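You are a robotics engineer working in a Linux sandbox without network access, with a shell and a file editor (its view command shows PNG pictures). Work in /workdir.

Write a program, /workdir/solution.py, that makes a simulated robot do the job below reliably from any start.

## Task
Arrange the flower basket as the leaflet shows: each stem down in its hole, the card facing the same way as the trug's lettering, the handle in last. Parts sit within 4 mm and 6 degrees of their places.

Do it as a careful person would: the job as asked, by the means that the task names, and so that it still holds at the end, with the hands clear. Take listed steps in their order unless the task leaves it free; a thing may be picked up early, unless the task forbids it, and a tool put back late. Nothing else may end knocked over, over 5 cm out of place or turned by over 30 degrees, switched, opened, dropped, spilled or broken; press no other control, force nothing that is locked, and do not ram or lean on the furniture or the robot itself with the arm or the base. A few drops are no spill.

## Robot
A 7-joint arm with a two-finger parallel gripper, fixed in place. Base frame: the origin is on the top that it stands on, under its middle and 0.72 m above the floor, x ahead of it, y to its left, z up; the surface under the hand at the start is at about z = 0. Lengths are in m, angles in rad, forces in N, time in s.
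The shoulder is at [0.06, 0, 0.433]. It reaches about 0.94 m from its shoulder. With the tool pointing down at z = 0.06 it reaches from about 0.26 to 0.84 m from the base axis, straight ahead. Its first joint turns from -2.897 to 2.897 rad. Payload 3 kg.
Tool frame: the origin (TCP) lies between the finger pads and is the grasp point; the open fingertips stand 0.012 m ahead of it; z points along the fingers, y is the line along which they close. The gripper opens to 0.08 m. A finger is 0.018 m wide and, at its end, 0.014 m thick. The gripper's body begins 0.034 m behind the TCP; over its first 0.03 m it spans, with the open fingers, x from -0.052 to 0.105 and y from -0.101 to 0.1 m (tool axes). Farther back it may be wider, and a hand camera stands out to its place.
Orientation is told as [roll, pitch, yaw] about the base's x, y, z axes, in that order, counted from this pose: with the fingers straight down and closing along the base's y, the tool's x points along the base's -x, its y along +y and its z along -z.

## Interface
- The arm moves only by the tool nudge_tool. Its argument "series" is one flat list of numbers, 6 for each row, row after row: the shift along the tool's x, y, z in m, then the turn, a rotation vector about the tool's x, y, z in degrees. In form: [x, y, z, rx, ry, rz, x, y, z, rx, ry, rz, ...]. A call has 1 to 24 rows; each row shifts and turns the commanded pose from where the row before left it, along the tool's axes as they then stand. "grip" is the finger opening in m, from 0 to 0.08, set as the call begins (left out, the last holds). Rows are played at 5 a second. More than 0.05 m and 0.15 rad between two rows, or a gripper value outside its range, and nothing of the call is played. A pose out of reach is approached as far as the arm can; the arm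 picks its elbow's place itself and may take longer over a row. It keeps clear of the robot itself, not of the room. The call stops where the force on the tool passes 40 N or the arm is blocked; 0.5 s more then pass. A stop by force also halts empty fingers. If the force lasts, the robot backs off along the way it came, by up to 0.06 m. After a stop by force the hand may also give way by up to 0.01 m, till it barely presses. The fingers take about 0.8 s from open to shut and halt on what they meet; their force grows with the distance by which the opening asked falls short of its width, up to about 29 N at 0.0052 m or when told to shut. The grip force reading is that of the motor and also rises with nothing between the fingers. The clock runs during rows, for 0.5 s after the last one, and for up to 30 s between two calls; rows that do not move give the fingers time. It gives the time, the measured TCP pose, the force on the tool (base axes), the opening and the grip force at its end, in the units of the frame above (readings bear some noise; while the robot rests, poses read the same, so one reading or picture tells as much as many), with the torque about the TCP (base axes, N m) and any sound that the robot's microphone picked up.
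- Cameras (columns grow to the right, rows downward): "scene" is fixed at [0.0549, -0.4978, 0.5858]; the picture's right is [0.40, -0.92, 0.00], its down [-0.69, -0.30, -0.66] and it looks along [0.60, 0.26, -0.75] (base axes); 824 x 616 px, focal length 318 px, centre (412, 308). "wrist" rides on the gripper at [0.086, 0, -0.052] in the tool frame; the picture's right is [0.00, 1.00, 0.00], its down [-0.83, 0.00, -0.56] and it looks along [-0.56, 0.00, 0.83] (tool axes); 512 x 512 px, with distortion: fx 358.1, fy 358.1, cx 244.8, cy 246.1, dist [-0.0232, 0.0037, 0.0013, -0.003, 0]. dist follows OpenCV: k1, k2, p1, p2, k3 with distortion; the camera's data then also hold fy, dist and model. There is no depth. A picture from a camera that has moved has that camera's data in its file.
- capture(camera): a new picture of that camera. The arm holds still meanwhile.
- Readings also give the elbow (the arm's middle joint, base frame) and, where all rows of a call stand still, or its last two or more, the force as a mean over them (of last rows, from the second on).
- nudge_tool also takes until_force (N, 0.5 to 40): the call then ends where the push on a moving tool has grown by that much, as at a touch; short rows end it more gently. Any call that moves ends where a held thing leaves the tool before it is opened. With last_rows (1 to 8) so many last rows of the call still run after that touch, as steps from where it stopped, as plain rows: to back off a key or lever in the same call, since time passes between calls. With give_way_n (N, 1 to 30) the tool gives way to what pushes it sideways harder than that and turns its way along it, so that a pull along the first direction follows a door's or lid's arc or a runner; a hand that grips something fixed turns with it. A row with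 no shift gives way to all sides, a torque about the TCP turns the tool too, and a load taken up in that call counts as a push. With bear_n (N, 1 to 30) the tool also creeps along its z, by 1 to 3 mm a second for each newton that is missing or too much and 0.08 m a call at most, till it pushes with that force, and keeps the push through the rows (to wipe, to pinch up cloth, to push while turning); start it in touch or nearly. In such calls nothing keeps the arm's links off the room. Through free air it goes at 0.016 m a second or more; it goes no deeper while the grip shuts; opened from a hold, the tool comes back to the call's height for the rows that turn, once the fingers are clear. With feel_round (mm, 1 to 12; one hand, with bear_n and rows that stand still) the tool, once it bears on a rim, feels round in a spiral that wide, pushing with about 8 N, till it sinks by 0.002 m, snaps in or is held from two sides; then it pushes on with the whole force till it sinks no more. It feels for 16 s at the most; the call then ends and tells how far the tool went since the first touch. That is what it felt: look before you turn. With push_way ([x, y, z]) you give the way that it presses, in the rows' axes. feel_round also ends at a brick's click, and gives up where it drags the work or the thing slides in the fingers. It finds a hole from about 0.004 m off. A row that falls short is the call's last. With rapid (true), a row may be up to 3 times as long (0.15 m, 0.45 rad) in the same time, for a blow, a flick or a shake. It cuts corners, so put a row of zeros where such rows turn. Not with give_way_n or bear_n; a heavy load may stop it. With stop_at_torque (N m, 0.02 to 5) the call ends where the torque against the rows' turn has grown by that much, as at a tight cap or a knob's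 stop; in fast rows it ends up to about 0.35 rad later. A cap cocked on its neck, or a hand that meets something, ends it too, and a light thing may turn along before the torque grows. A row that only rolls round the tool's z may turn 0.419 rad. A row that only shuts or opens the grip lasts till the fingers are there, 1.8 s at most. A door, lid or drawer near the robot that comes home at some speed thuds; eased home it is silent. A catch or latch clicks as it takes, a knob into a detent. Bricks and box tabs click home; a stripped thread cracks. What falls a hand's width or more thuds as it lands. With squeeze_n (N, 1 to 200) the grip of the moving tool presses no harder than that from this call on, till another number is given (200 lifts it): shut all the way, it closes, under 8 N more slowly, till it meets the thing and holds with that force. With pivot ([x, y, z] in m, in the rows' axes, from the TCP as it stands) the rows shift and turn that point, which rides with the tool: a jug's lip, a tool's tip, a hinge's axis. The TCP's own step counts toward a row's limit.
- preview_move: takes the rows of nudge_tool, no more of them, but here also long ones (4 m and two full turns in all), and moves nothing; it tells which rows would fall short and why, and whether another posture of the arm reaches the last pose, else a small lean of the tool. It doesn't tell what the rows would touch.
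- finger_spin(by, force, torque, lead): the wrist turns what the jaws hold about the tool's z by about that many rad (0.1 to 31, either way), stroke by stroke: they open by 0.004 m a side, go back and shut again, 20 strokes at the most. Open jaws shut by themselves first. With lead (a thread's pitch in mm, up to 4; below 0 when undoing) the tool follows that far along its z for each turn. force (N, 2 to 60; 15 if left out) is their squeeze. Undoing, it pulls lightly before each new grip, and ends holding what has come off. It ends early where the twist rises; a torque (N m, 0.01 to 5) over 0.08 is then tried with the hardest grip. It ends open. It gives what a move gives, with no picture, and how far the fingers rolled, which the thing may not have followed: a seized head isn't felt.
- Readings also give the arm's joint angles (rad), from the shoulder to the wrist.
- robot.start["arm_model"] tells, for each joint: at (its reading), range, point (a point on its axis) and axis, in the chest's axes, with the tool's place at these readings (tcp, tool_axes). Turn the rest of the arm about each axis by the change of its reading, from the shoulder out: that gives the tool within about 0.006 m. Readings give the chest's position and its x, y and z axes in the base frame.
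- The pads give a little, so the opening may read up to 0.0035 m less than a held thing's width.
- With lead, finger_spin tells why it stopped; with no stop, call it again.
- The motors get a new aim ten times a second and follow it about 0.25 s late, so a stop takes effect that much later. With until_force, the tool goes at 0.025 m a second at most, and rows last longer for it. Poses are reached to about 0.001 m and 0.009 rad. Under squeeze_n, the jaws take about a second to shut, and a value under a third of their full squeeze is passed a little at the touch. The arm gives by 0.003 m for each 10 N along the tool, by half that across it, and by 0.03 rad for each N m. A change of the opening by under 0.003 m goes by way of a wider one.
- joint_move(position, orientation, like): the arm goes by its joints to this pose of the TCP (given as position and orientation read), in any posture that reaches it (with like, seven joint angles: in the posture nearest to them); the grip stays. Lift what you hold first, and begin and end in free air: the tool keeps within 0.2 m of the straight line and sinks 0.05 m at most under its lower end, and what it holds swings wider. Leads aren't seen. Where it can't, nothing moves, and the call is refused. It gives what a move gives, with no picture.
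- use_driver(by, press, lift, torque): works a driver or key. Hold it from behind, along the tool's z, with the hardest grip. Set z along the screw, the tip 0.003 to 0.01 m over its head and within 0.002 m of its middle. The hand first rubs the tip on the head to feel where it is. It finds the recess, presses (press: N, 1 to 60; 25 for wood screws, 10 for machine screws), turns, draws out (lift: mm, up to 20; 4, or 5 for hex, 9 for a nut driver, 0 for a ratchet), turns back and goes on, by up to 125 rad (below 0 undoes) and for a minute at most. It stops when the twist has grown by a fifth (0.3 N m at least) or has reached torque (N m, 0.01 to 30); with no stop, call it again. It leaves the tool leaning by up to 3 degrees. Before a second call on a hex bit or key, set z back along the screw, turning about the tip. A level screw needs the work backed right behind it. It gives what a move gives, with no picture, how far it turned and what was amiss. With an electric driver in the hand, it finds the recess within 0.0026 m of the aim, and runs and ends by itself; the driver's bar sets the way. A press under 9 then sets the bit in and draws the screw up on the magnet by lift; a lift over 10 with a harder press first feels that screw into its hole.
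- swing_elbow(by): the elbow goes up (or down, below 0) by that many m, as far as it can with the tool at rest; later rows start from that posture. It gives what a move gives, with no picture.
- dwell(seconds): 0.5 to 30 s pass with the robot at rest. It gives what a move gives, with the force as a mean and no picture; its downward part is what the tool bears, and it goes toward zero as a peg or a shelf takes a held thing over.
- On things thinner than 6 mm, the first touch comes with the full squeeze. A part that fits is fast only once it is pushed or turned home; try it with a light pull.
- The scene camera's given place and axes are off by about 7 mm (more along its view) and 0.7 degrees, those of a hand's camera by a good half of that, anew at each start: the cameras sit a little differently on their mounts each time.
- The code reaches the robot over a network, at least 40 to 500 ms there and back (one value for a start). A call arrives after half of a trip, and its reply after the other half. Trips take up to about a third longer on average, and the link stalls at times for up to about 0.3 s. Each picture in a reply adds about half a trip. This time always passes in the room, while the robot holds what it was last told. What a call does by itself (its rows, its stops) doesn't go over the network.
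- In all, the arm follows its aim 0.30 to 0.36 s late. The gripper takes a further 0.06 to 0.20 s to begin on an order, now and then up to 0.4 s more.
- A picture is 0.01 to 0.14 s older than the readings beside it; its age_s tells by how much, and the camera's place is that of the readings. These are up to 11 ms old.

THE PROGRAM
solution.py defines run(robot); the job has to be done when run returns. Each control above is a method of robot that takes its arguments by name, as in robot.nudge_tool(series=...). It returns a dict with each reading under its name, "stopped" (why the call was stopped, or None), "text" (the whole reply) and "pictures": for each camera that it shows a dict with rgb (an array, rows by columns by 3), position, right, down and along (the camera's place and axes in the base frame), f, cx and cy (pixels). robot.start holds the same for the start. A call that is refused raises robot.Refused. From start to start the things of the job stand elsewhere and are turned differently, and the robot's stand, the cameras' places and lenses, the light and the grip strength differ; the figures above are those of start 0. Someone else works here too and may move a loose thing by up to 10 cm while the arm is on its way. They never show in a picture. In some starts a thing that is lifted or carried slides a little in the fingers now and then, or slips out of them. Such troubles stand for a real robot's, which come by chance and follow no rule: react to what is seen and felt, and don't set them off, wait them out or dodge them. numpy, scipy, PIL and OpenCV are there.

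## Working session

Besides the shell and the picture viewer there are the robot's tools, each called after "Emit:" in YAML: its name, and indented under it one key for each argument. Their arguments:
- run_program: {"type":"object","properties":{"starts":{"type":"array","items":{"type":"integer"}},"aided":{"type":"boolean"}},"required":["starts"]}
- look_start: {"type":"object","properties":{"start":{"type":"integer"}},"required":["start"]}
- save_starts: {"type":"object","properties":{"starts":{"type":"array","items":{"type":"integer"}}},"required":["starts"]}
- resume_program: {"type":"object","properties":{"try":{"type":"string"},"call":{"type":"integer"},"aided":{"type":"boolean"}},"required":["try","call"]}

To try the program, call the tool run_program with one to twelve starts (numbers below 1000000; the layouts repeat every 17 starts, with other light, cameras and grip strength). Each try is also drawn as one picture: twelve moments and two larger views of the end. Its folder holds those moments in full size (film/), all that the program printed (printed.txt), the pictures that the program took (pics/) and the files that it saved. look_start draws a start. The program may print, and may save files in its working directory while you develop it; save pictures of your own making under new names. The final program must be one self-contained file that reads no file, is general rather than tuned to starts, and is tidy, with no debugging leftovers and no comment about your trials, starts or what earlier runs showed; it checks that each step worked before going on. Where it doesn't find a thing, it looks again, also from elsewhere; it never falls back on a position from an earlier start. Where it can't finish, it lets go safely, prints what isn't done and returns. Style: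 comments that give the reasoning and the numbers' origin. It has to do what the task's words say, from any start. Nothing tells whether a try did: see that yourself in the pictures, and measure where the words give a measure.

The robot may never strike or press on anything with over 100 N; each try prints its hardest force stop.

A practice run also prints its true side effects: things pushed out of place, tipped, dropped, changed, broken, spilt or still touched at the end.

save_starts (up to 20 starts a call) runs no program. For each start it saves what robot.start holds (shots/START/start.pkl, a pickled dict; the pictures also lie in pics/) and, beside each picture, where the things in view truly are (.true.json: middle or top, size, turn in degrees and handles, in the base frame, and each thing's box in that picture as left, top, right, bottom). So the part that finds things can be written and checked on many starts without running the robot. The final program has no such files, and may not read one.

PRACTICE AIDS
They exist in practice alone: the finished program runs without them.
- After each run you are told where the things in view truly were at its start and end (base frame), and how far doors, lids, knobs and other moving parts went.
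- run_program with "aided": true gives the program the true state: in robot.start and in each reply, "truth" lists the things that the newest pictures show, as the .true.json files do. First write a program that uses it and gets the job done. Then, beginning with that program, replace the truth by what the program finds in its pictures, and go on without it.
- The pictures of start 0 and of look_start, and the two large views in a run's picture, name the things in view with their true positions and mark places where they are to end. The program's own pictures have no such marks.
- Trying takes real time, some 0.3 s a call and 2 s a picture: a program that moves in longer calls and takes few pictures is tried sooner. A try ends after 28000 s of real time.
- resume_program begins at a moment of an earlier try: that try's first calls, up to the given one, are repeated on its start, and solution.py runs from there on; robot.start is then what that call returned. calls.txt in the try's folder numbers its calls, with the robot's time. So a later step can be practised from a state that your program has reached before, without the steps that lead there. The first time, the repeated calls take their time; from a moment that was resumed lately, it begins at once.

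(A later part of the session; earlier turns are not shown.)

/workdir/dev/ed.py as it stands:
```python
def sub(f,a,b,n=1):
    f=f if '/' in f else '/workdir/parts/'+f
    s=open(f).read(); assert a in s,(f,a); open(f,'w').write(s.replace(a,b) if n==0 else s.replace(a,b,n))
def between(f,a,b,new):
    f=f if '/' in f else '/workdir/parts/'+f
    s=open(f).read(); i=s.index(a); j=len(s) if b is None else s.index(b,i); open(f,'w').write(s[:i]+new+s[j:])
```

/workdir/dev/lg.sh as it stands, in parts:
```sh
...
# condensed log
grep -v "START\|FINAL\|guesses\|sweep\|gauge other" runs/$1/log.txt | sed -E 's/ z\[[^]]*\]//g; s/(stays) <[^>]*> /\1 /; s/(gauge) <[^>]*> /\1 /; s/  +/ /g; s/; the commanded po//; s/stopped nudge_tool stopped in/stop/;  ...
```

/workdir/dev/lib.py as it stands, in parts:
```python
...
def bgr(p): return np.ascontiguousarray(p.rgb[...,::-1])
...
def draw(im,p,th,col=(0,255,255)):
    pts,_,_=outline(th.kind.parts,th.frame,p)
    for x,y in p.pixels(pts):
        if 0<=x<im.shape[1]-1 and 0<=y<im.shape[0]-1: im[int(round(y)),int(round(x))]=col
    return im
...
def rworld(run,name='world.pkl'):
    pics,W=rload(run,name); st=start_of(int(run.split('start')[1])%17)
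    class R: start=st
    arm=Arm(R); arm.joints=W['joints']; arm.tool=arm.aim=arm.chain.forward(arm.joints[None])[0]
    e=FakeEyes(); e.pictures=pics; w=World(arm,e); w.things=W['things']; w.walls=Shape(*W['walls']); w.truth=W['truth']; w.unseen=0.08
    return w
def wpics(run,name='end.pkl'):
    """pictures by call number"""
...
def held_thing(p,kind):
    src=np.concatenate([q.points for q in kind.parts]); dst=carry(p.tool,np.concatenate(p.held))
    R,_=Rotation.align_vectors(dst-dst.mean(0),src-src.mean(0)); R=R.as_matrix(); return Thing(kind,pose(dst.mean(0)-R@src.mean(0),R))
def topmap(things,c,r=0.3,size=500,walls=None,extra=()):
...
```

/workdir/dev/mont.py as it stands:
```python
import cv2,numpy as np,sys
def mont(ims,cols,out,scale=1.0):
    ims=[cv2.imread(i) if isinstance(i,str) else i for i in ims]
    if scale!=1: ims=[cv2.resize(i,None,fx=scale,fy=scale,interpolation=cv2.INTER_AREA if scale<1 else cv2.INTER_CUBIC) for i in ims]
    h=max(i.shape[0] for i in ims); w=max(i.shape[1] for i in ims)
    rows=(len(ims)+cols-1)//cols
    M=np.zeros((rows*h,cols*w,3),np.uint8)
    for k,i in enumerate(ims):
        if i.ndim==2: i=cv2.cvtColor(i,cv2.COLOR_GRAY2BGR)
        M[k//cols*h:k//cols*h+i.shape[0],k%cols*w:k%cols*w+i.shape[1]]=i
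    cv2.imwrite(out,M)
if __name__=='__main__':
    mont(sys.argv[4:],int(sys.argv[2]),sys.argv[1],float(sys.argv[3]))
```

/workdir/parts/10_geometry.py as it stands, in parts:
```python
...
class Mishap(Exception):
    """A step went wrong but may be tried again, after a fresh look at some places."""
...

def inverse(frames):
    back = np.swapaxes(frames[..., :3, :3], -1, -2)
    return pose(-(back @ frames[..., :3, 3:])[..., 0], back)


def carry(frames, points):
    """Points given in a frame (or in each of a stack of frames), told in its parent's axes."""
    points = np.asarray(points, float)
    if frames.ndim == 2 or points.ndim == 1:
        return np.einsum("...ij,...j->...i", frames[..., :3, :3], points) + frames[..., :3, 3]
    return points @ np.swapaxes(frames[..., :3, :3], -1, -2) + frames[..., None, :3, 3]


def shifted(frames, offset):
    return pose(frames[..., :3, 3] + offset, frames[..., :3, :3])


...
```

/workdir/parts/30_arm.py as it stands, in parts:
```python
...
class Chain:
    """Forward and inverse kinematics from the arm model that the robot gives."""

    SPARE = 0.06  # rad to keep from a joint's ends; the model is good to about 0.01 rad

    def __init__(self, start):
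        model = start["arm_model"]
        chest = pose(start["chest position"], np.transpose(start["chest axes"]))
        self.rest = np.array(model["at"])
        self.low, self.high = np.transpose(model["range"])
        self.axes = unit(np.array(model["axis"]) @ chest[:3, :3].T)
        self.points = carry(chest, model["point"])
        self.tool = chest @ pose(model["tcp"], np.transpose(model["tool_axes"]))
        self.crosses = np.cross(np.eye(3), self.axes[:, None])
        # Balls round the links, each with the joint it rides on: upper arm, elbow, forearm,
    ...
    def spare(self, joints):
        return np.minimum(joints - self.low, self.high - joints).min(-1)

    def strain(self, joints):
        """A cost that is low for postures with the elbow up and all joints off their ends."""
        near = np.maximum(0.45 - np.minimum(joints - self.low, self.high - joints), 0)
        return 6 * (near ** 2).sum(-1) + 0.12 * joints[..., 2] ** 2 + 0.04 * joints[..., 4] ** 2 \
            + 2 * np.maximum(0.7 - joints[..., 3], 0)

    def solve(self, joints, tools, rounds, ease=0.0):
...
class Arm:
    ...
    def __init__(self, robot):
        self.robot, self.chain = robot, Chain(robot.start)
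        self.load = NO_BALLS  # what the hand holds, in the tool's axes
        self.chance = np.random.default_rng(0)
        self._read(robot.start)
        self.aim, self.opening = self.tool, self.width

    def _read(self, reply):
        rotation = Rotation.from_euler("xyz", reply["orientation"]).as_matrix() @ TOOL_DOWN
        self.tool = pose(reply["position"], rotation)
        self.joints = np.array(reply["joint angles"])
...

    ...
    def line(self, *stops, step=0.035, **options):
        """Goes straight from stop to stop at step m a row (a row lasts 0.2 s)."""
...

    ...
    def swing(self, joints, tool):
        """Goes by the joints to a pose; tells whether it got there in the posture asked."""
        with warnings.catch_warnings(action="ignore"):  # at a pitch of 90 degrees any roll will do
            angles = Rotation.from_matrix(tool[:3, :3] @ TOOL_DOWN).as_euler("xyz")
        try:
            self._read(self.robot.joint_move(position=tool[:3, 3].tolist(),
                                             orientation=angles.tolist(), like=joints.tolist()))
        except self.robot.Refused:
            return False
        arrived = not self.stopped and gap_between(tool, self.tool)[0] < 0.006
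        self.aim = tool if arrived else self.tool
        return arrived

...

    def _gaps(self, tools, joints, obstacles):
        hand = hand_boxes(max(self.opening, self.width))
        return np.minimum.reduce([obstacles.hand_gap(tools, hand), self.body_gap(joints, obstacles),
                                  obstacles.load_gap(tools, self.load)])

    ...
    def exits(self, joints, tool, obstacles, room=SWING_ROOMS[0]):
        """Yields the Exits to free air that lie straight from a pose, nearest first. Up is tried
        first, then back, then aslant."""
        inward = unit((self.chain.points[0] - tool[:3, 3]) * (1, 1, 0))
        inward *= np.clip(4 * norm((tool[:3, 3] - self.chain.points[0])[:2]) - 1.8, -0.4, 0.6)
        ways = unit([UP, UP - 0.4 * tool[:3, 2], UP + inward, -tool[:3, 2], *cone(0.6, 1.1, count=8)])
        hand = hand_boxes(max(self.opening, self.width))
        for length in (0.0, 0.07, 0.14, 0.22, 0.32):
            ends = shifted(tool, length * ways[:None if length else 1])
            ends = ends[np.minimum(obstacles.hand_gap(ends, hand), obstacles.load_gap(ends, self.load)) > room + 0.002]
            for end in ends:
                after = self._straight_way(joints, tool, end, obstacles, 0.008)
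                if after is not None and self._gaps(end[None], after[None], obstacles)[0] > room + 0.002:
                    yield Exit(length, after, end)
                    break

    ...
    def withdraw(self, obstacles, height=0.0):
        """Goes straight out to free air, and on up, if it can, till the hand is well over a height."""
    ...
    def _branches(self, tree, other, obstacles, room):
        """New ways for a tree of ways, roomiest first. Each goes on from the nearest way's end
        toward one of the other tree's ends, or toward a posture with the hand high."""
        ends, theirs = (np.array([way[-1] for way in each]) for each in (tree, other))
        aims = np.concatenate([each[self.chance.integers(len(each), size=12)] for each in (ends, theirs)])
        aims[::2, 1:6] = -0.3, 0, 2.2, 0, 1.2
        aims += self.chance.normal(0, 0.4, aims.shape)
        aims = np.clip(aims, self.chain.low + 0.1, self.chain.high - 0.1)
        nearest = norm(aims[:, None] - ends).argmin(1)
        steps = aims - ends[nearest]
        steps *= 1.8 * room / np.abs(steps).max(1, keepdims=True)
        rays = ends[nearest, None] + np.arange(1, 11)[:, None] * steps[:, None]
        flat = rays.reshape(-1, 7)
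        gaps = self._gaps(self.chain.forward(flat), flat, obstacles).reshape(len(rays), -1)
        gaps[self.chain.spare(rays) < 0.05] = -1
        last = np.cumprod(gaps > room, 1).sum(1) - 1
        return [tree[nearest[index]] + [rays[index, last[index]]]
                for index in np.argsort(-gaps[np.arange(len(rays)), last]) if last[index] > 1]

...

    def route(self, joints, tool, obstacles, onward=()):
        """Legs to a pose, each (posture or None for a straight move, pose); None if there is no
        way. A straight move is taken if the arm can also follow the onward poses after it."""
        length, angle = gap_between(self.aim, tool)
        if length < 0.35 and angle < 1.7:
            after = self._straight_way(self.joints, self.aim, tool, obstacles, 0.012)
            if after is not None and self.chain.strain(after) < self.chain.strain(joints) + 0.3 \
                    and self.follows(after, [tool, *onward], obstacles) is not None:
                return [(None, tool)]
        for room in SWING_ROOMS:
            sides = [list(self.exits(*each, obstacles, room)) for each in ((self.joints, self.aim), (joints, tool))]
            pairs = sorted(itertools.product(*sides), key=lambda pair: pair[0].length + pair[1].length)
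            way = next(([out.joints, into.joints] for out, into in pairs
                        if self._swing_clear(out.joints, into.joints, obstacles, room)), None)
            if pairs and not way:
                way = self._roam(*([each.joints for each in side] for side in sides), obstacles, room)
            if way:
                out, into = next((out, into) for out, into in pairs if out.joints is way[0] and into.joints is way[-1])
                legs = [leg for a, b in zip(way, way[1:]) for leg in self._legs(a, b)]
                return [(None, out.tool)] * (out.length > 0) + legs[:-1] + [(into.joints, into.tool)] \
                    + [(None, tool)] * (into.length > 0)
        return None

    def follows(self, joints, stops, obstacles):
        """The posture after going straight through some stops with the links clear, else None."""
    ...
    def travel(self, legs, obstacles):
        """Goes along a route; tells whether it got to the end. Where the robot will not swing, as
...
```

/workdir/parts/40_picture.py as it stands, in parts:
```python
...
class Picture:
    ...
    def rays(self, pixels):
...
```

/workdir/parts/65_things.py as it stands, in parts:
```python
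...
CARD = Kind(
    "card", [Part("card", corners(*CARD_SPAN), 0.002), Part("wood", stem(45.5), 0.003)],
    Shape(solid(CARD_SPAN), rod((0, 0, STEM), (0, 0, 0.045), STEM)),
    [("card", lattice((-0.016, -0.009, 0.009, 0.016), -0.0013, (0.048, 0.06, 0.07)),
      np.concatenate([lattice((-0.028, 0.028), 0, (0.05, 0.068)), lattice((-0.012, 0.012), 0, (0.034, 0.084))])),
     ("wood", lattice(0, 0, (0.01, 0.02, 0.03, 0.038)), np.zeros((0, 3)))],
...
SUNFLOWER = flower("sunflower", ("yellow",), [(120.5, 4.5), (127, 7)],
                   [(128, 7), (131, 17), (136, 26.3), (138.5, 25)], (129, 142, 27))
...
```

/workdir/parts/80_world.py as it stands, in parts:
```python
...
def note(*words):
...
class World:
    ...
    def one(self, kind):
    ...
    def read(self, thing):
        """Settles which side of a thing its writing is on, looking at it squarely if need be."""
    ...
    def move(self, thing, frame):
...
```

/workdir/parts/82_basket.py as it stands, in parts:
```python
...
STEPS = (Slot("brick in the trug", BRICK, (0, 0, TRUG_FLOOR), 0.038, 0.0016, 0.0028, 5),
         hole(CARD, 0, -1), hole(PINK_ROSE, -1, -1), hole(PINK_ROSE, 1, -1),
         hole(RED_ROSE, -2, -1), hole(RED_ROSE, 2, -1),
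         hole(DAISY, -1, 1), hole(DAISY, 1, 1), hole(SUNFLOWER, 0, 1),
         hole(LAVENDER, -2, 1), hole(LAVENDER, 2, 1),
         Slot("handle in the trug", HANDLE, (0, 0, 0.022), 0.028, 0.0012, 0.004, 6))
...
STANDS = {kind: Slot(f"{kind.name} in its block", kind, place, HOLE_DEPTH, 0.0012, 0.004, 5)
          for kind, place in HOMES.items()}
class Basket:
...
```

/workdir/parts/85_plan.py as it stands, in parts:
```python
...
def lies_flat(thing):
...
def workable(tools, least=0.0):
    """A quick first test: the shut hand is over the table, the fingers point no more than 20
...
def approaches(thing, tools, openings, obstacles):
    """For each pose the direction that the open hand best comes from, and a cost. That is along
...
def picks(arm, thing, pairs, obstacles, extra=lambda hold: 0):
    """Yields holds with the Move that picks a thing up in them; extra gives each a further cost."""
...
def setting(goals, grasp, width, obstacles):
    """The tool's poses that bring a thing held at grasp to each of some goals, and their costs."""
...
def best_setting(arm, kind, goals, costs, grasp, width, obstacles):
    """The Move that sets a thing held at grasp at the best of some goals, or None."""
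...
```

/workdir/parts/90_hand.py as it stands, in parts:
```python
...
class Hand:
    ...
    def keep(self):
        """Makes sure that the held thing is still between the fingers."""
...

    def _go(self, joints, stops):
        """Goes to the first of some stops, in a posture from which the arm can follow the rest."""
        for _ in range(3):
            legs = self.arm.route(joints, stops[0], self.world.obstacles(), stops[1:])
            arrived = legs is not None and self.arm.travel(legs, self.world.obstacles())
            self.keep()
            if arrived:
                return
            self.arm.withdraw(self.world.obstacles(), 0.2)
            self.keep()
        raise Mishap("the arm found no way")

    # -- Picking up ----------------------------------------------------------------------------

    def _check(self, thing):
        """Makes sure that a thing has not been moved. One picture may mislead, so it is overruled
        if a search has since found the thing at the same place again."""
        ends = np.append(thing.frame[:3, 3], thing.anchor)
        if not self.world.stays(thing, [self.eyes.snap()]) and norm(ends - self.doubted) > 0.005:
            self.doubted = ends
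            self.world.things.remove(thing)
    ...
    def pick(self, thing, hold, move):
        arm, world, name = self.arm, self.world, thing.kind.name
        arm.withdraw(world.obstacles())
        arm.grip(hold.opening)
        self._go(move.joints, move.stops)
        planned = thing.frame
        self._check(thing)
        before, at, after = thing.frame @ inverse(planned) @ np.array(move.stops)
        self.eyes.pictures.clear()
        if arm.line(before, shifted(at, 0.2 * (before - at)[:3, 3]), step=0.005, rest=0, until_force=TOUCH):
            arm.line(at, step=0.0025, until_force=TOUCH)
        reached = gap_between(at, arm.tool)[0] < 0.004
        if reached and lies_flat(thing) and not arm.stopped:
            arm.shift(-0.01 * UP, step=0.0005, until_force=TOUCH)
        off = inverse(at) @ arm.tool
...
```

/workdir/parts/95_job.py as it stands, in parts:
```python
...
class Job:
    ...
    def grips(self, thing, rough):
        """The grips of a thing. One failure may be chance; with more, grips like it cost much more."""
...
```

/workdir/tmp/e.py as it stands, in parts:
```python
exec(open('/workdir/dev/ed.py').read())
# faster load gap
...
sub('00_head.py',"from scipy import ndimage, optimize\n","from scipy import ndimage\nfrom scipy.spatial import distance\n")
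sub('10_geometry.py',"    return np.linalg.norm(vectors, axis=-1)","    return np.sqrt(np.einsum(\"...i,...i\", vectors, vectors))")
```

View /workdir/tmp/a.png

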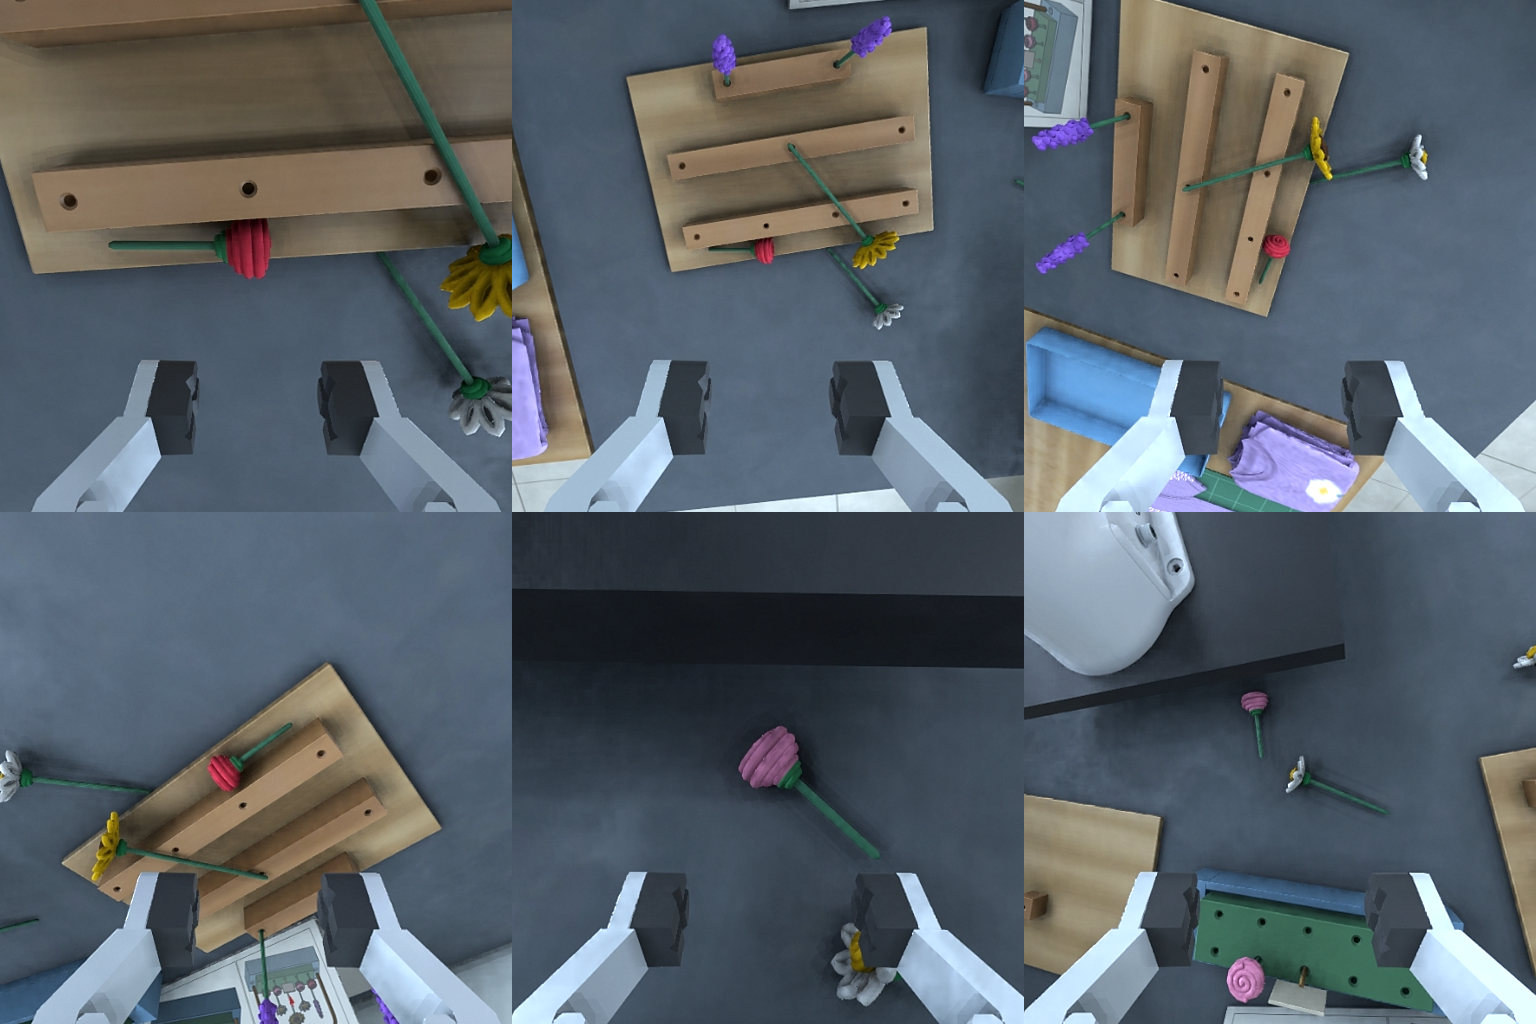

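```bash
cd /workdir; export OMP_NUM_THREADS=1; cat > tmp/v1.py <<'E'
exec(open('/workdir/dev/lib.py').read())
ims=[]
for run,c in (('014_start21',(0.54,0.08)),('014_start24',(0.247,0.537)),('014_start27',(0.6,0.3))):
    w=rworld(run); ims.append(topmap(w.things,c,0.33,500,w.walls))
cv2.imwrite('tmp/a.png',np.hstack(ims))
E
python3 -W ignore tmp/v1.py
```

```text
(no output)
```

View /workdir/tmp/a.png

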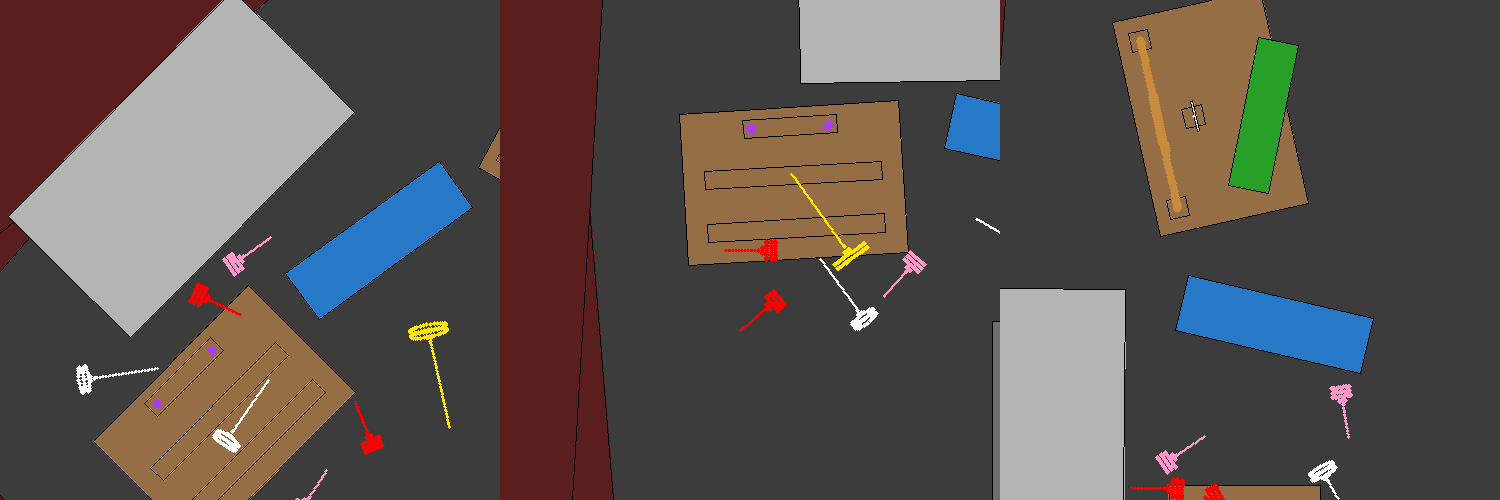

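```bash
cd /workdir; cp -r parts tmp/parts_before_ctx; cat > tmp/e1.py <<'E'
exec(open('/workdir/dev/ed.py').read())
# 1. true inverse
between('10_geometry.py','def inverse(frames):','def carry(','''def inverse(frames):
    """Not by transposing, which would treble a pose's rounding errors at each use."""
    return np.linalg.inv(frames)


''')
# 3. refusals
sub('30_arm.py','''    SPARE = 0.06  # rad to keep from a joint's ends; the model is good to about 0.01 rad
''','''    SPARE = 0.06  # rad to keep from a joint's ends; the model is good to about 0.01 rad
    # The robot refuses joint moves with the elbow folded or the upper arm back farther than this.
    FOLDED, BACK = 2.7, -0.85
''')
sub('30_arm.py','''            + 2 * np.maximum(0.7 - joints[..., 3], 0)
''','''            + 2 * np.maximum(0.7 - joints[..., 3], 0) + np.maximum(joints[..., 3] - self.FOLDED + 0.1, 0)
''')
sub('30_arm.py','''        self.chance = np.random.default_rng(0)
        self._read(robot.start)
''','''        self.refused = np.zeros((0, 7))  # the postures that the robot would not swing to
        self.chance = np.random.default_rng(0)
        self._read(robot.start)
''')
sub('30_arm.py','''        except self.robot.Refused:
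            return False
''','''        except self.robot.Refused:
            self.refused = np.vstack([self.refused, joints])
            return False
''')
sub('30_arm.py','''    def _gaps(self, tools, joints, obstacles):
''','''    def shuns(self, joints):
        """Whether a posture is no good for a swing to begin or end in."""
        return joints[3] > Chain.FOLDED or joints[1] < Chain.BACK \\
            or (np.abs(self.refused - joints).max(1) < 0.12).any()

    def _gaps(self, tools, joints, obstacles):
''')
sub('30_arm.py','''                if after is not None and self._gaps(end[None], after[None], obstacles)[0] > room + 0.002:
''','''                if after is not None and not self.shuns(after) \\
                        and self._gaps(end[None], after[None], obstacles)[0] > room + 0.002:
''')
sub('30_arm.py','''            if after is not None and self.chain.strain(after) < self.chain.strain(joints) + 0.4 \\
''','''            if after is not None and self.chain.strain(after) < self.chain.strain(joints) + 0.4 and not self.shuns(after) \\
''')
sub('30_arm.py','''        gaps[self.chain.spare(rays) < 0.05] = -1
''','''        gaps[(self.chain.spare(rays) < 0.05) | (rays[..., 3] > Chain.FOLDED) | (rays[..., 1] < Chain.BACK)] = -1
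''')
sub('30_arm.py','''    def route(self, joints, tool, obstacles, onward=()):
        """Legs to a pose, each (posture or None for a straight move, pose); None if there is no
        way. A straight move is taken if the arm can also follow the onward poses after it."""
''','''    def route(self, joints, tool, obstacles, onward=(), strain=0.3):
        """Legs to a pose, each (posture or None for a straight move, pose); None if there is no
        way. A straight move is taken if it adds no more than some strain, and the arm can also
        follow the onward poses after it."""
''')
sub('30_arm.py','self.chain.strain(after) < self.chain.strain(joints) + 0.3 \\','self.chain.strain(after) < self.chain.strain(joints) + strain \\')
between('90_hand.py','    def _go(self, joints, stops):','    # -- Picking up','''    def _go(self, joints, stops):
        """Goes to the first of some stops, in a posture from which the arm can follow the rest;
        tells whether it could."""
        arm, obstacles = self.arm, self.world.obstacles()
        for attempt in range(4):
            legs = arm.route(joints, stops[0], obstacles, stops[1:], strain=0.3 + attempt)
            arrived = legs is not None and arm.travel(legs, obstacles)
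            self.keep()
            if arrived and arm.follows(arm.joints, stops, obstacles) is not None:
                return True
            note("go failed", legs is not None, arrived, arm.joints, joints)
            if legs is None and attempt:
                break
            if legs is None or arm.stopped:
                arm.withdraw(obstacles, 0.2)
                self.keep()
        return False

''')
sub('90_hand.py','''        self._go(move.joints, move.stops)
        planned = thing.frame
''','''        if not self._go(move.joints, move.stops):
            raise Mishap(f"the arm found no way to the {name}")
        planned = thing.frame
''')
sub('90_hand.py','''        self._go(move.joints, move.stops)
        if arm.line(shifted(move.stops[1], 0.008''','''        if not self._go(move.joints, move.stops):
            raise Mishap(f"the arm found no way to put the {thing.kind.name} down")
        if arm.line(shifted(move.stops[1], 0.008''')
E
python3 tmp/e1.py; grep -a -n "card" runs/014_start35/log.txt | grep -v guesses | cut -c1-220 | head -30
```

```text
10:[43|79|22] settle <card [ 0.688 -0.156  0.045] z[-0.02 -0.01  1.  ] err[-0.2 -1.1 -0. ] dtilt-1 dyaw1.6> 2 0.815 0.846 [0.59 0.59 0.   0.68 0.68]
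35:[82|171|47] START <card [ 0.688 -0.156  0.045] z[-0.02 -0.01  1.  ] err[-0.2 -1.1 -0. ] dtilt-1 dyaw1.6>
87:[165|399|125] PLAN card in hole 3 of the front row 0.392 <card [ 0.688 -0.156  0.045] z[-0.02 -0.01  1.  ] err[-0.2 -1.1 -0. ] dtilt-1 dyaw1.6> 9/w40/z66/o58
88:[169|409|126] stays <card [ 0.688 -0.156  0.045] z[-0.02 -0.01  1.  ] err[-0.2 -1.1 -0. ] dtilt-1 dyaw1.6> <card [ 0.688 -0.156  0.045] z[-0.02 -0.01  1.  ] err[-0.2 -0.9 -0.1] dtilt-1 dyaw0.6> 1 0.848 0.798 0.000555
89:[171|414|126] reached <card [ 0.688 -0.156  0.045] z[-0.02 -0.01  1.  ] err[-0.2 -0.9 -0.1] dtilt-1 dyaw0.6> [ 0.6 -0.8 -0.3] [-0.5  0.2 -0.8]
94:[176|426|127] MISHAP the card slipped out
104:[189|450|133] settle <card [ 0.504 -0.09   0.002] z[-0.31  0.95 -0.02] err[ 0.4  0.  -1.1] dtilt1 dyaw-179.8> 2 0.934 0.964 [0.84 0.84 0.21]
105:[189|450|133] PLAN card in hole 3 of the front row inf None None
106:[189|450|133] PLAN card in hole 3 of the front row inf None None
107:[189|450|133] PLAN card in its block inf None None
108:[189|450|133] PLAN card in its block inf None None
109:[189|450|133] MISHAP the card is out of the hand's reach
118:[198|466|137] stays <card [ 0.504 -0.09   0.002] z[-0.31  0.95 -0.02] err[ 0.4  0.  -1.1] dtilt1 dyaw0.2> <card [ 0.504 -0.09   0.002] z[-0.31  0.95 -0.02] err[ 0.2  0.  -1. ] dtilt1 dyaw-0.1> 4 0.982 0.987 0.000414
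119:[198|466|137] PLAN card in hole 3 of the front row inf None None
120:[198|466|137] PLAN card in hole 3 of the front row inf None None
121:[198|466|137] PLAN card in its block inf None None
122:[198|466|138] PLAN card in its block inf None None
123:[198|466|138] MISHAP the card is out of the hand's reach
131:[204|478|141] stays <card [ 0.504 -0.09   0.002] z[-0.31  0.95 -0.02] err[ 0.2  0.  -1. ] dtilt1 dyaw-0.1> <card [ 0.504 -0.09   0.002] z[-0.31  0.95 -0.02] err[-0.2 -0.4 -0.9] dtilt1 dyaw0.1> 3 0.993 0.983 0.000687
132:[204|478|141] PLAN card in hole 3 of the front row inf None None
133:[204|478|141] PLAN card in hole 3 of the front row inf None None
134:[204|478|141] PLAN card in its block inf None None
135:[204|478|141] PLAN card in its block inf None None
136:[204|478|142] MISHAP the card is out of the hand's reach
144:[210|490|145] stays <card [ 0.504 -0.09   0.002] z[-0.31  0.95 -0.02] err[-0.2 -0.4 -0.9] dtilt1 dyaw0.1> <card [ 0.504 -0.09   0.002] z[-0.31  0.95 -0.02] err[-0.2  0.1 -0.8] dtilt1 dyaw0.1> 3 0.997 1 0.000508
145:[210|490|145] PLAN card in hole 3 of the front row inf None None
146:[210|490|145] PLAN card in hole 3 of the front row inf None None
147:[210|490|145] PLAN card in its block inf None None
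148:[210|490|145] PLAN card in its block inf None None
149:[210|490|145] MISHAP the card is out of the hand's reach
```

```bash
cd /workdir; export OMP_NUM_THREADS=1; cat > tmp/v2.py <<'E'
exec(open('/workdir/dev/lib.py').read())
w=rworld('014_start35','end.pkl'); arm=w.arm; b=Basket(w); card=w.one(CARD); print(card.frame, lies_flat(card))
pairs=grips(card,False); print(len(pairs))
ob=w.obstacles(card)
tools=np.array([t for _,t in pairs]); print(tools[:,2,3], tools[:,2,2])
comes,costs=approaches(card,tools,np.array([h.opening for h,_ in pairs]),ob); print(costs)
for h,m in picks(arm,card,pairs,ob): print('pick',h.cost,m.cost,h.tool[:3,2])
for slot in (STEPS[1],STANDS[CARD]):
    goals,gc=b.goals(slot)
    for h,t in pairs:
        tl,c=setting(goals,h.tool,h.width,ob); m=best_setting(arm,CARD,goals,gc,h.tool,h.width,ob)
        print(slot.name,h.tool[:3,2].round(2),h.tool[:3,0].round(2),workable(tl).sum(),c.min(),m and m.cost)
cv2.imwrite('tmp/a.png',topmap(w.things,(0.45,0),0.5,700,w.walls))
E
python3 -W ignore tmp/v2.py
```

```text
[[-0.9486  0.0638 -0.3101  0.5156]
 [-0.3078  0.0428  0.9505 -0.1251]
 [ 0.0739  0.997  -0.021   0.0035]
 [ 0.      0.      0.      1.    ]] True
8
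[0.0148 0.0178 0.0143 0.0172 0.0148 0.0178 0.0143 0.0172] [-0.997  -0.997  -0.9576 -0.9576 -0.997  -0.997  -0.9576 -0.9576]
[inf inf inf inf inf inf inf inf]
card in hole 3 of the front row [-0. -1. -0.] [-0. -0.  1.] 1 inf None
card in hole 3 of the front row [-0. -1. -0.] [-0. -0.  1.] 1 inf None
card in hole 3 of the front row [-0.   -0.97 -0.26] [-0.   -0.26  0.97] 1 inf None
card in hole 3 of the front row [-0.   -0.97 -0.26] [-0.   -0.26  0.97] 1 inf None
card in hole 3 of the front row [-0. -1. -0.] [ 0.  0. -1.] 0 inf None
card in hole 3 of the front row [-0. -1. -0.] [ 0.  0. -1.] 0 inf None
card in hole 3 of the front row [-0.   -0.97 -0.26] [ 0.    0.26 -0.97] 1 inf None
card in hole 3 of the front row [-0.   -0.97 -0.26] [ 0.    0.26 -0.97] 1 inf None
card in its block [-0. -1. -0.] [-0. -0.  1.] 13 0.0 0.23913725669730773
card in its block [-0. -1. -0.] [-0. -0.  1.] 13 0.0 0.2384760702154386
card in its block [-0.   -0.97 -0.26] [-0.   -0.26  0.97] 15 0.0 0.12530357017339502
card in its block [-0.   -0.97 -0.26] [-0.   -0.26  0.97] 15 0.0 0.12486733436471334
card in its block [-0. -1. -0.] [ 0.  0. -1.] 0 inf None
card in its block [-0. -1. -0.] [ 0.  0. -1.] 0 inf None
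card in its block [-0.   -0.97 -0.26] [ 0.    0.26 -0.97] 0 inf None
card in its block [-0.   -0.97 -0.26] [ 0.    0.26 -0.97] 0 inf None
```

View /workdir/tmp/a.png

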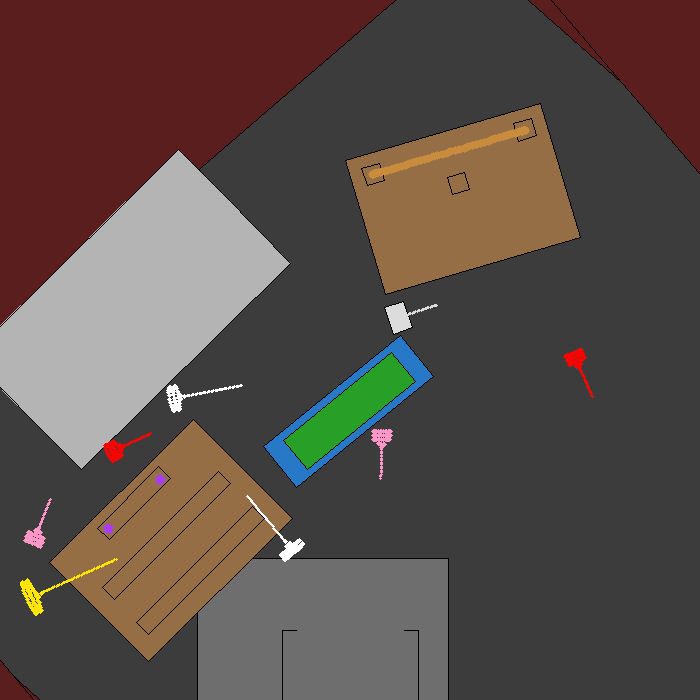

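```bash
cd /workdir; export OMP_NUM_THREADS=1; grep -a "present <card\|stays <card" runs/014_start28/log.txt runs/014_start17/log.txt runs/014_start21/log.txt | sed -E 's/ z\[[^]]*\]//g; s/  +/ /g' | cut -c6-230 | head -24; ls runs/014_start28/*.pkl runs/014_start17/*.pkl
```

```text
014_start28/log.txt:[142|327|86] stays <card [ 0.307 -0.322 0.045] err[-0.6 0.1 -0. ] dtilt-1 dyaw-0.2> <card [ 0.308 -0.322 0.045] err[ 0.1 -0.3 0.1] dtilt-2 dyaw-0.3> 1 0.608 0.798 0.00147
014_start28/log.txt:[167|380|90] stays <card [ 0.421 -0.004 0.079] err[ 1.5 -1.2 -0. ] dtilt-2 dyaw0.3> <card [ 0.42 -0.004 0.079] err[ 1.2 -0.7 -0. ] dtilt-1 dyaw0.2> 2 0.621 0.809 0.00108
014_start28/log.txt:[176|399|95] stays <card [ 0.421 -0.004 0.079] err[ 2.1 -0.7 -0. ] dtilt-1 dyaw0.4> <card [ 0.42 -0.003 0.079] err[ 1.3 0.1 -0. ] dtilt0 dyaw-0.1> 2 0.885 0.827 0.00218
014_start28/log.txt:[317|711|138] stays <card [ 0.42 -0.004 0.079] err[-0.3 -0.8 -0. ] dtilt-1 dyaw0.3> <card [ 0.42 -0.003 0.079] err[ 0.2 -0.3 -0. ] dtilt-1 dyaw0.2> 2 0.683 0.835 0.00126
014_start28/log.txt:[426|952|179] stays <card [ 0.422 -0.003 0.079] err[ 1.2 -0.2 -0. ] dtilt-1 dyaw-0.1> <card [ 0.422 -0.003 0.079] err[ 1.3 0. -0. ] dtilt-0 dyaw-0.4> 2 0.388 0.667 0.000515
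014_start28/log.txt:[426|952|179] present <card [ 0.422 -0.003 0.079] err[ 1.2 -0.2 -0. ] dtilt-1 dyaw-0.1> 22 12 0.161
014_start28/log.txt:[1007|2278|420] stays <card [ 0.42 -0.001 0.078] err[-1.3 2. -0.6] dtilt-0 dyaw0.0> <card [ 0.421 -0.002 0.078] err[-0. 0.8 -0.6] dtilt-1 dyaw0.3> 1 1 0.907 0.00311
014_start28/log.txt:[1029|2323|426] stays <card [ 0.422 -0.005 0.079] err[ 2.2 -0.9 -0.1] dtilt2 dyaw0.2> <card [ 0.421 -0.005 0.079] err[ 1.1 -0.7 0. ] dtilt2 dyaw0.1> 2 0.753 0.806 0.00199
014_start28/log.txt:[1074|2424|448] stays <card [ 0.421 -0.005 0.079] err[ 1.4 -0.7 -0.2] dtilt5 dyaw0.2> <card [ 0.421 -0.005 0.079] err[ 1.2 -0.7 -0.1] dtilt5 dyaw-0.8> 4 0.682 0.83 0.00053
014_start28/log.txt:[1096|2466|454] stays <card [ 0.421 -0.004 0.077] err[ 0.8 -2.5 -1.9] dtilt12 dyaw-1.7> <card [ 0.421 -0.004 0.077] err[ 0.8 -2.5 -1.8] dtilt12 dyaw-1.7> 2 0.0569 0.641 1.87e-05
014_start28/log.txt:[1096|2466|454] present <card [ 0.421 -0.004 0.077] err[ 0.8 -2.5 -1.9] dtilt12 dyaw-1.7> 18 12 0.0608
014_start28/log.txt:[1602|3600|661] stays <card [ 0.419 -0.001 0.078] err[-1.5 0.4 -1. ] dtilt4 dyaw-0.4> <card [ 0.419 -0.001 0.078] err[-0.5 -0.2 -1.1] dtilt4 dyaw-0.5> 3 0.494 0.813 0.00211
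014_start28/log.txt:[1657|3712|693] stays <card [ 0.418 -0.003 0.062] err[ -4.2 -1.5 -16.9] dtilt35 dyaw-4.8> <card [ 0.418 -0.004 0.062] err[ -4.2 -1.5 -16.9] dtilt35 dyaw-4.8> 4 0.0308 0.606 2.56e-05
014_start28/log.txt:[1657|3712|693] present <card [ 0.418 -0.003 0.062] err[ -4.2 -1.5 -16.9] dtilt35 dyaw-4.8> 34 12 0.112
014_start17/log.txt:[130|304|79] stays <card [ 0.279 -0.703 0.045] err[ 0.1 -0.3 -0. ] dtilt-1 dyaw0.8> <card [ 0.28 -0.703 0.045] err[ 0.6 -0.2 0.1] dtilt-2 dyaw0.6> 1 0.62 0.806 0.00102
014_start17/log.txt:[151|348|83] stays <card [ 0.242 -0.44 0.079] err[0.6 2. 0. ] dtilt-3 dyaw0.6> <card [ 0.241 -0.441 0.079] err[ 0.2 0.9 -0.2] dtilt-2 dyaw1.5> 2 0.61 0.807 0.00239
014_start17/log.txt:[472|1121|224] stays <card [ 0.241 -0.441 0.079] err[ 0. 1.1 -0.2] dtilt-3 dyaw1.0> <card [ 0.242 -0.442 0.079] err[ 0.5 0.4 -0.2] dtilt-2 dyaw1.3> 2 0.609 0.8 0.00164
014_start17/log.txt:[565|1298|254] stays <card [ 0.242 -0.442 0.079] err[ 0.7 0.5 -0.3] dtilt-0 dyaw1.6> <card [ 0.242 -0.442 0.079] err[ 0.7 0.2 -0.3] dtilt-0 dyaw1.5> 2 0.669 0.805 0.000543
014_start21/log.txt:[142|345|87] stays <card [ 0.739 -0.36 0.045] err[-0.7 -2.7 -0.1] dtilt1 dyaw1.7> <card [ 0.739 -0.359 0.045] err[-1.1 -2.5 -0.1] dtilt1 dyaw0.3> 1 0.494 0.798 0.000991
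014_start21/log.txt:[174|410|91] stays <card [ 0.538 -0.099 0.079] err[ 0.3 1.3 -0. ] dtilt-1 dyaw0.8> <card [ 0.538 -0.099 0.079] err[-0. 0.6 -0.2] dtilt-0 dyaw1.2> 2 0.635 0.807 0.00155
014_start21/log.txt:[187|440|95] stays <card [ 0.538 -0.1 0.079] err[ 0.4 0.5 -0.2] dtilt-0 dyaw1.3> <card [ 0.538 -0.099 0.079] err[ 0.3 0.5 -0.2] dtilt-0 dyaw0.8> 2 0.928 0.808 0.000309
014_start21/log.txt:[241|582|120] stays <card [ 0.538 -0.1 0.079] err[ 0.5 0.5 -0.2] dtilt-0 dyaw1.2> <card [ 0.538 -0.1 0.079] err[ 0.4 -0. -0.3] dtilt0 dyaw0.8> 4 0.812 0.872 0.000955
014_start21/log.txt:[314|756|145] stays <card [ 0.538 -0.099 0.079] err[ 1.3 -0.5 -0.3] dtilt1 dyaw0.8> <card [ 0.538 -0.1 0.079] err[ 1.2 -0.5 -0.3] dtilt2 dyaw0.7> 2 0.81 0.633 0.000271
014_start21/log.txt:[331|798|152] stays <card [ 0.539 -0.1 0.079] err[ 1.6 -0.7 -0.3] dtilt2 dyaw0.7> <card [ 0.539 -0.1 0.079] err[ 1.5 -0.6 -0.3] dtilt1 dyaw0.3> 2 0.787 0.591 0.000355
runs/014_start17/end.pkl
runs/014_start17/world.pkl
runs/014_start28/end.pkl
runs/014_start28/world.pkl
```

```bash
cd /workdir; export OMP_NUM_THREADS=1; grep -a -B2 "gauge <sunfl" runs/01[34]_start*/log.txt | sed -E 's/ z\[[^]]*\]//g; s/  +/ /g; s/(gauge) <[^>]*> /\1 /' | cut -c6-190 | grep -v "^$" | head -50; grep -a "PLAN sunfl" runs/01[34]_start*/log.txt | sed -E 's/<[^>]*>//' | cut -c6-150
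```

```text
013_start11/log.txt-[118|299|51] gripped 0.0106 0.013
013_start11/log.txt-[121|304|51] gauge other 0.262 0.352
013_start11/log.txt:[121|304|51] gauge <sunflower [ 0.572 -0.062 0.114] err[-0.1 -7.5 7.7] dtilt7> 0.262 0.205 0.83 [-0.2 -0.1 -0.2] [ 0.2 -0. -0.8] 0.0056
013_start11/log.txt-[124|320|57] gauge other 0.202 0.274
013_start11/log.txt:[124|320|57] gauge <sunflower [0.384 0.306 0.068] err[-4.8 -3.2 8. ] dtilt7> 0.202 0.169 0.925 [ 0. -0.1 0. ] [-0.3 -0. -0.2] 0.0056
013_start11/log.txt-[156|405|75] gripped 0.0269 0.054
013_start11/log.txt-[158|408|75] gauge other 0.389 0.548
013_start11/log.txt:[158|408|75] gauge <sunflower [0.387 0.308 0.055] err[1. 1.2 0.5] dtilt0> 0.389 0.328 0.903 [0. 0.6 0. ] [-0.2 0. 0.1] 0.0256
013_start11/log.txt-[161|418|77] gauge other 0.252 0.536
013_start11/log.txt:[161|418|77] gauge <sunflower [0.395 0.026 0.201] err[-0.1 -0.7 1.9] dtilt0> 0.252 0.216 0.898 [0.1 0.3 0. ] [ 0.3 0.1 -0.2] 0.0256
013_start11/log.txt-[213|510|79] felt <sunflower [ 0.447 -0.028 0.142] err[ 3.9 -5. 1. ] dtilt-5> [-4.1 0.8] depth -1.04 of 0.028 [-0.8 -0.8 0.7]
013_start11/log.txt-[219|521|81] gauge other 0.265 0.497
013_start11/log.txt:[219|521|81] gauge <sunflower [0.394 0.027 0.201] err[ 4.1 -4.6 1.1] dtilt-5> 0.265 0.217 0.9 [0.1 0.3 0. ] [ 0. -0. -0.] 0.0256
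013_start11/log.txt-[270|612|83] felt <sunflower [ 0.45 -0.03 0.142] err[ 5.5 -6.3 0.6] dtilt-7> [-8.7 0.1] depth -0.63 of 0.028 [-0.8 0.2 1.7]
013_start11/log.txt-[276|623|85] gauge other 0.251 0.53
013_start11/log.txt:[276|623|85] gauge <sunflower [0.393 0.028 0.203] err[ 4.9 -5.8 0.7] dtilt-7> 0.251 0.206 0.9 [0.1 0.1 0. ] [ 0. -0. -0.] 0.0256
013_start11/log.txt-[375|849|139] settle <handle [ 0.436 -0.015 0.124] err[0.8 1. 1.5] dtilt-0 dyaw0.8> 2 0.601 0.562 [ 0.38 0.38 -0.24 -0.2 -0.2 ]
013_start11/log.txt-[379|864|144] gauge other 0.361 0.635
013_start11/log.txt:[379|864|144] gauge <sunflower [0.297 0.219 0.068] err[-2.8 -0.4 13.7] dtilt12> 0.361 0.285 0.899 [-0. 0.4 -0. ] [ 0.1 0.1 -0.1] 0.0253
014_start17/log.txt-[400|937|167] stem end -0.0006 -49.4 0
014_start17/log.txt-[400|937|167] stem end 0.121 -171 0
014_start17/log.txt:[400|937|167] gauge <sunflower [ 0.237 -0.337 0.201] err[-0.3 0.5 0.8] dtilt0> [ 0. 0. -0.] [ 0. -0. 0.] 0.0242
014_start21/log.txt-[656|1610|280] stem end -0.0006 45.6 0.154
014_start21/log.txt-[656|1610|280] stem end 0.121 -1.6 0.895
014_start21/log.txt:[656|1610|280] gauge <sunflower [ 0.565 -0.196 0.222] err[-0.6 0.2 0.4] dtilt0> [ 1.1 -0. 0.5] [-0.1 0. 0.3] 0.0255
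014_start28/log.txt-[1058|2396|441] stem end -0.0006 20.9 0.341
014_start28/log.txt-[1058|2396|441] stem end 0.121 -2.35 0.881
014_start28/log.txt:[1058|2396|441] gauge <sunflower [0.395 0.023 0.2 ] err[-0. -0.8 0.6] dtilt0> [1.4 0. 1.4] [-0.1 -0. 0.1] 0.0246
014_start28/log.txt-[1076|2432|449] stem end -0.0006 23.1 0.333
014_start28/log.txt-[1076|2432|449] stem end 0.121 0.648 0.941
014_start28/log.txt:[1076|2432|449] gauge <sunflower [0.397 0.023 0.203] err[-22.4 11.3 -4.8] dtilt-24> [-0.3 0.3 -0.3] [ 0. 0. -0.] 0.0246
014_start28/log.txt-[1588|3577|656] stem end -0.0006 21.1 0.34
014_start28/log.txt-[1588|3577|656] stem end 0.121 -0.85 0.702
014_start28/log.txt:[1588|3577|656] gauge <sunflower [0.396 0.026 0.2 ] err[ 0.8 -0.2 0.7] dtilt-1> [ 0.6 -0.1 0.6] [ 0.1 -0. -0.2] 0.0243
014_start28/log.txt-[1604|3606|662] stem end -0.0006 22.4 0.332
014_start28/log.txt-[1604|3606|662] stem end 0.121 -0.104 0.681
014_start28/log.txt:[1604|3606|662] gauge <sunflower [0.396 0.025 0.199] err[ 0.3 -0.8 0.7] dtilt-1> [-0. -0.2 0. ] [-0.1 -0. 0. ] 0.0243
013_start11/log.txt:[110|277|49] PLAN sunflower in hole 3 of the back row inf None None
013_start11/log.txt:[148|378|74] PLAN sunflower in hole 3 of the back row 0.707  35/w54/z136/o70
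014_start17/log.txt:[387|899|164] PLAN sunflower in hole 3 of the back row 1.69  -90/w54/z136/o70
014_start21/log.txt:[644|1573|277] PLAN sunflower in hole 3 of the back row 1.02  65/w54/z136/o70
014_start21/log.txt:[730|1804|343] PLAN sunflower in hole 3 of the back row 0.0208  0/w54/z136/o70
014_start28/log.txt:[418|939|176] PLAN sunflower in hole 3 of the back row inf None None
014_start28/log.txt:[1029|2323|426] PLAN sunflower in hole 3 of the back row inf None None
014_start28/log.txt:[1048|2367|440] PLAN sunflower in hole 3 of the back row 0.941  45/w54/z136/o70
014_start28/log.txt:[1558|3500|639] PLAN sunflower in hole 3 of the back row inf None None
014_start28/log.txt:[1578|3549|654] PLAN sunflower in hole 3 of the back row 0.975  45/w54/z136/o70
```

```bash
cd /workdir; export OMP_NUM_THREADS=1; cat > tmp/v3.py <<'E'
exec(open('/workdir/dev/lib.py').read())
P,W=wpics('014_start28'); ims=[]
for k in (1058,1076,1588,1604):
    p=P[k]; th=held_thing(p,SUNFLOWER); im=draw(bgr(p).copy(),p,th); ims.append(im)
P,W=wpics('014_start17'); p=P[400]; ims.append(draw(bgr(p).copy(),p,held_thing(p,SUNFLOWER)))
P,W=wpics('013_start11'); p=P[276]; ims.append(bgr(p))
cv2.imwrite('tmp/a.png',np.vstack([np.hstack(ims[:3]),np.hstack(ims[3:])]))
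E
python3 -W ignore tmp/v3.py; sed -n '/^\[1058|/,/^\[1091|/p' runs/014_start28/log.txt | sed -E 's/ z\[[^]]*\]//g; s/  +/ /g' | cut -c1-170 | grep -v "stem end" | head -20
```

```text
[1058|2396|441] gauge <sunflower [0.395 0.023 0.202] err[ 0. -0.7 2.6] dtilt0> <sunflower [0.395 0.023 0.2 ] err[-0. -0.8 0.6] dtilt0> [1.4 0. 1.4] [-0.1 -0. 0.1] 0.0246
[1061|2400|442] stays <trug [ 0.434 -0.015 0.025] err[ 0.8 0. -0. ] dtilt0 dyaw0.4> <trug [ 0.434 -0.015 0.025] err[ 0.8 0. -0. ] dtilt0 dyaw0.4> 2 0 0.537 3e-06
[1064|2408|443] sweep [ 0.46 -0.02 0.015] 176 101
[1067|2412|444] sweep [ 0.46 -0.02 0.015] 101 99
[1070|2418|445] sweep [ 0.34 -0.05 0.015] 48 19
[1072|2421|445] sweep [0.46 0.1 0.015] 19 6
[1074|2424|446] sweep [0.46 0.1 0.015] 6 6
[1074|2424|447] stays <trug [ 0.434 -0.015 0.025] err[ 0.8 0. -0. ] dtilt0 dyaw0.4> <trug [ 0.434 -0.015 0.025] err[ 0.7 0.1 -0. ] dtilt0 dyaw0.4> 4 0.779 0.934 0.000202
[1074|2424|447] stays <brick [ 0.434 -0.016 0.041] err[ 1. 0.4 -0. ] dtilt2 dyaw-0.5> <brick [ 0.434 -0.016 0.041] err[ 1.3 0.4 -0. ] dtilt2 dyaw-0.3> 4 0.639 0.429 0.000
[1074|2424|447] present <pink rose [0.449 0.025 0.078] err[ 0.4 -0.4 -0.2] dtilt2> 48 24 0.944
[1074|2424|447] present <pink rose [ 0.396 -0.034 0.078] err[ 1.6 -0.3 -0.2] dtilt1> 80 24 0.677
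[1074|2424|447] present <red rose [0.476 0.054 0.078] err[ 2.3 0.1 -0.2] dtilt2> 96 24 1
[1074|2424|447] present <red rose [ 0.369 -0.064 0.078] err[ 0.7 -0.8 -0.2] dtilt1> 92 24 0.916
[1074|2424|447] present <daisy [0.473 0.003 0.096] err[ 3.1 1.1 -0.2] dtilt1> 36 18 0.688
[1074|2424|447] present <daisy [ 0.419 -0.056 0.096] err[ 3.3 1.1 -0.2] dtilt1> 72 18 0.527
[1074|2424|448] stays <card [ 0.421 -0.005 0.079] err[ 1.4 -0.7 -0.2] dtilt5 dyaw0.2> <card [ 0.421 -0.005 0.079] err[ 1.2 -0.7 -0.1] dtilt5 dyaw-0.8> 4 0.682 0.83 0.0005
[1076|2432|449] gauge <sunflower [0.397 0.024 0.203] err[-22.3 11.5 -5.2] dtilt-24> <sunflower [0.397 0.023 0.203] err[-22.4 11.3 -4.8] dtilt-24> [-0.3 0.3 -0.3] [ 0. 0. 
[1079|2436|450] stays <trug [ 0.434 -0.015 0.025] err[ 0.7 0.1 -0. ] dtilt0 dyaw0.4> <trug [ 0.434 -0.015 0.025] err[ 0.7 0.1 -0. ] dtilt0 dyaw0.4> 2 0.0455 0.55 3.17e-06
[1084|2443|450] above <sunflower [ 0.446 -0.026 0.145] err[-32.8 -0.1 -9.8] dtilt-32>
[1086|2450|450] felt <sunflower [ 0.447 -0.026 0.114] err[-33.4 -0.3 -9.9] dtilt-32> [0.4 0. ] depth 26.8 of 0.028 [ 0.2 0.2 -0.3]
```

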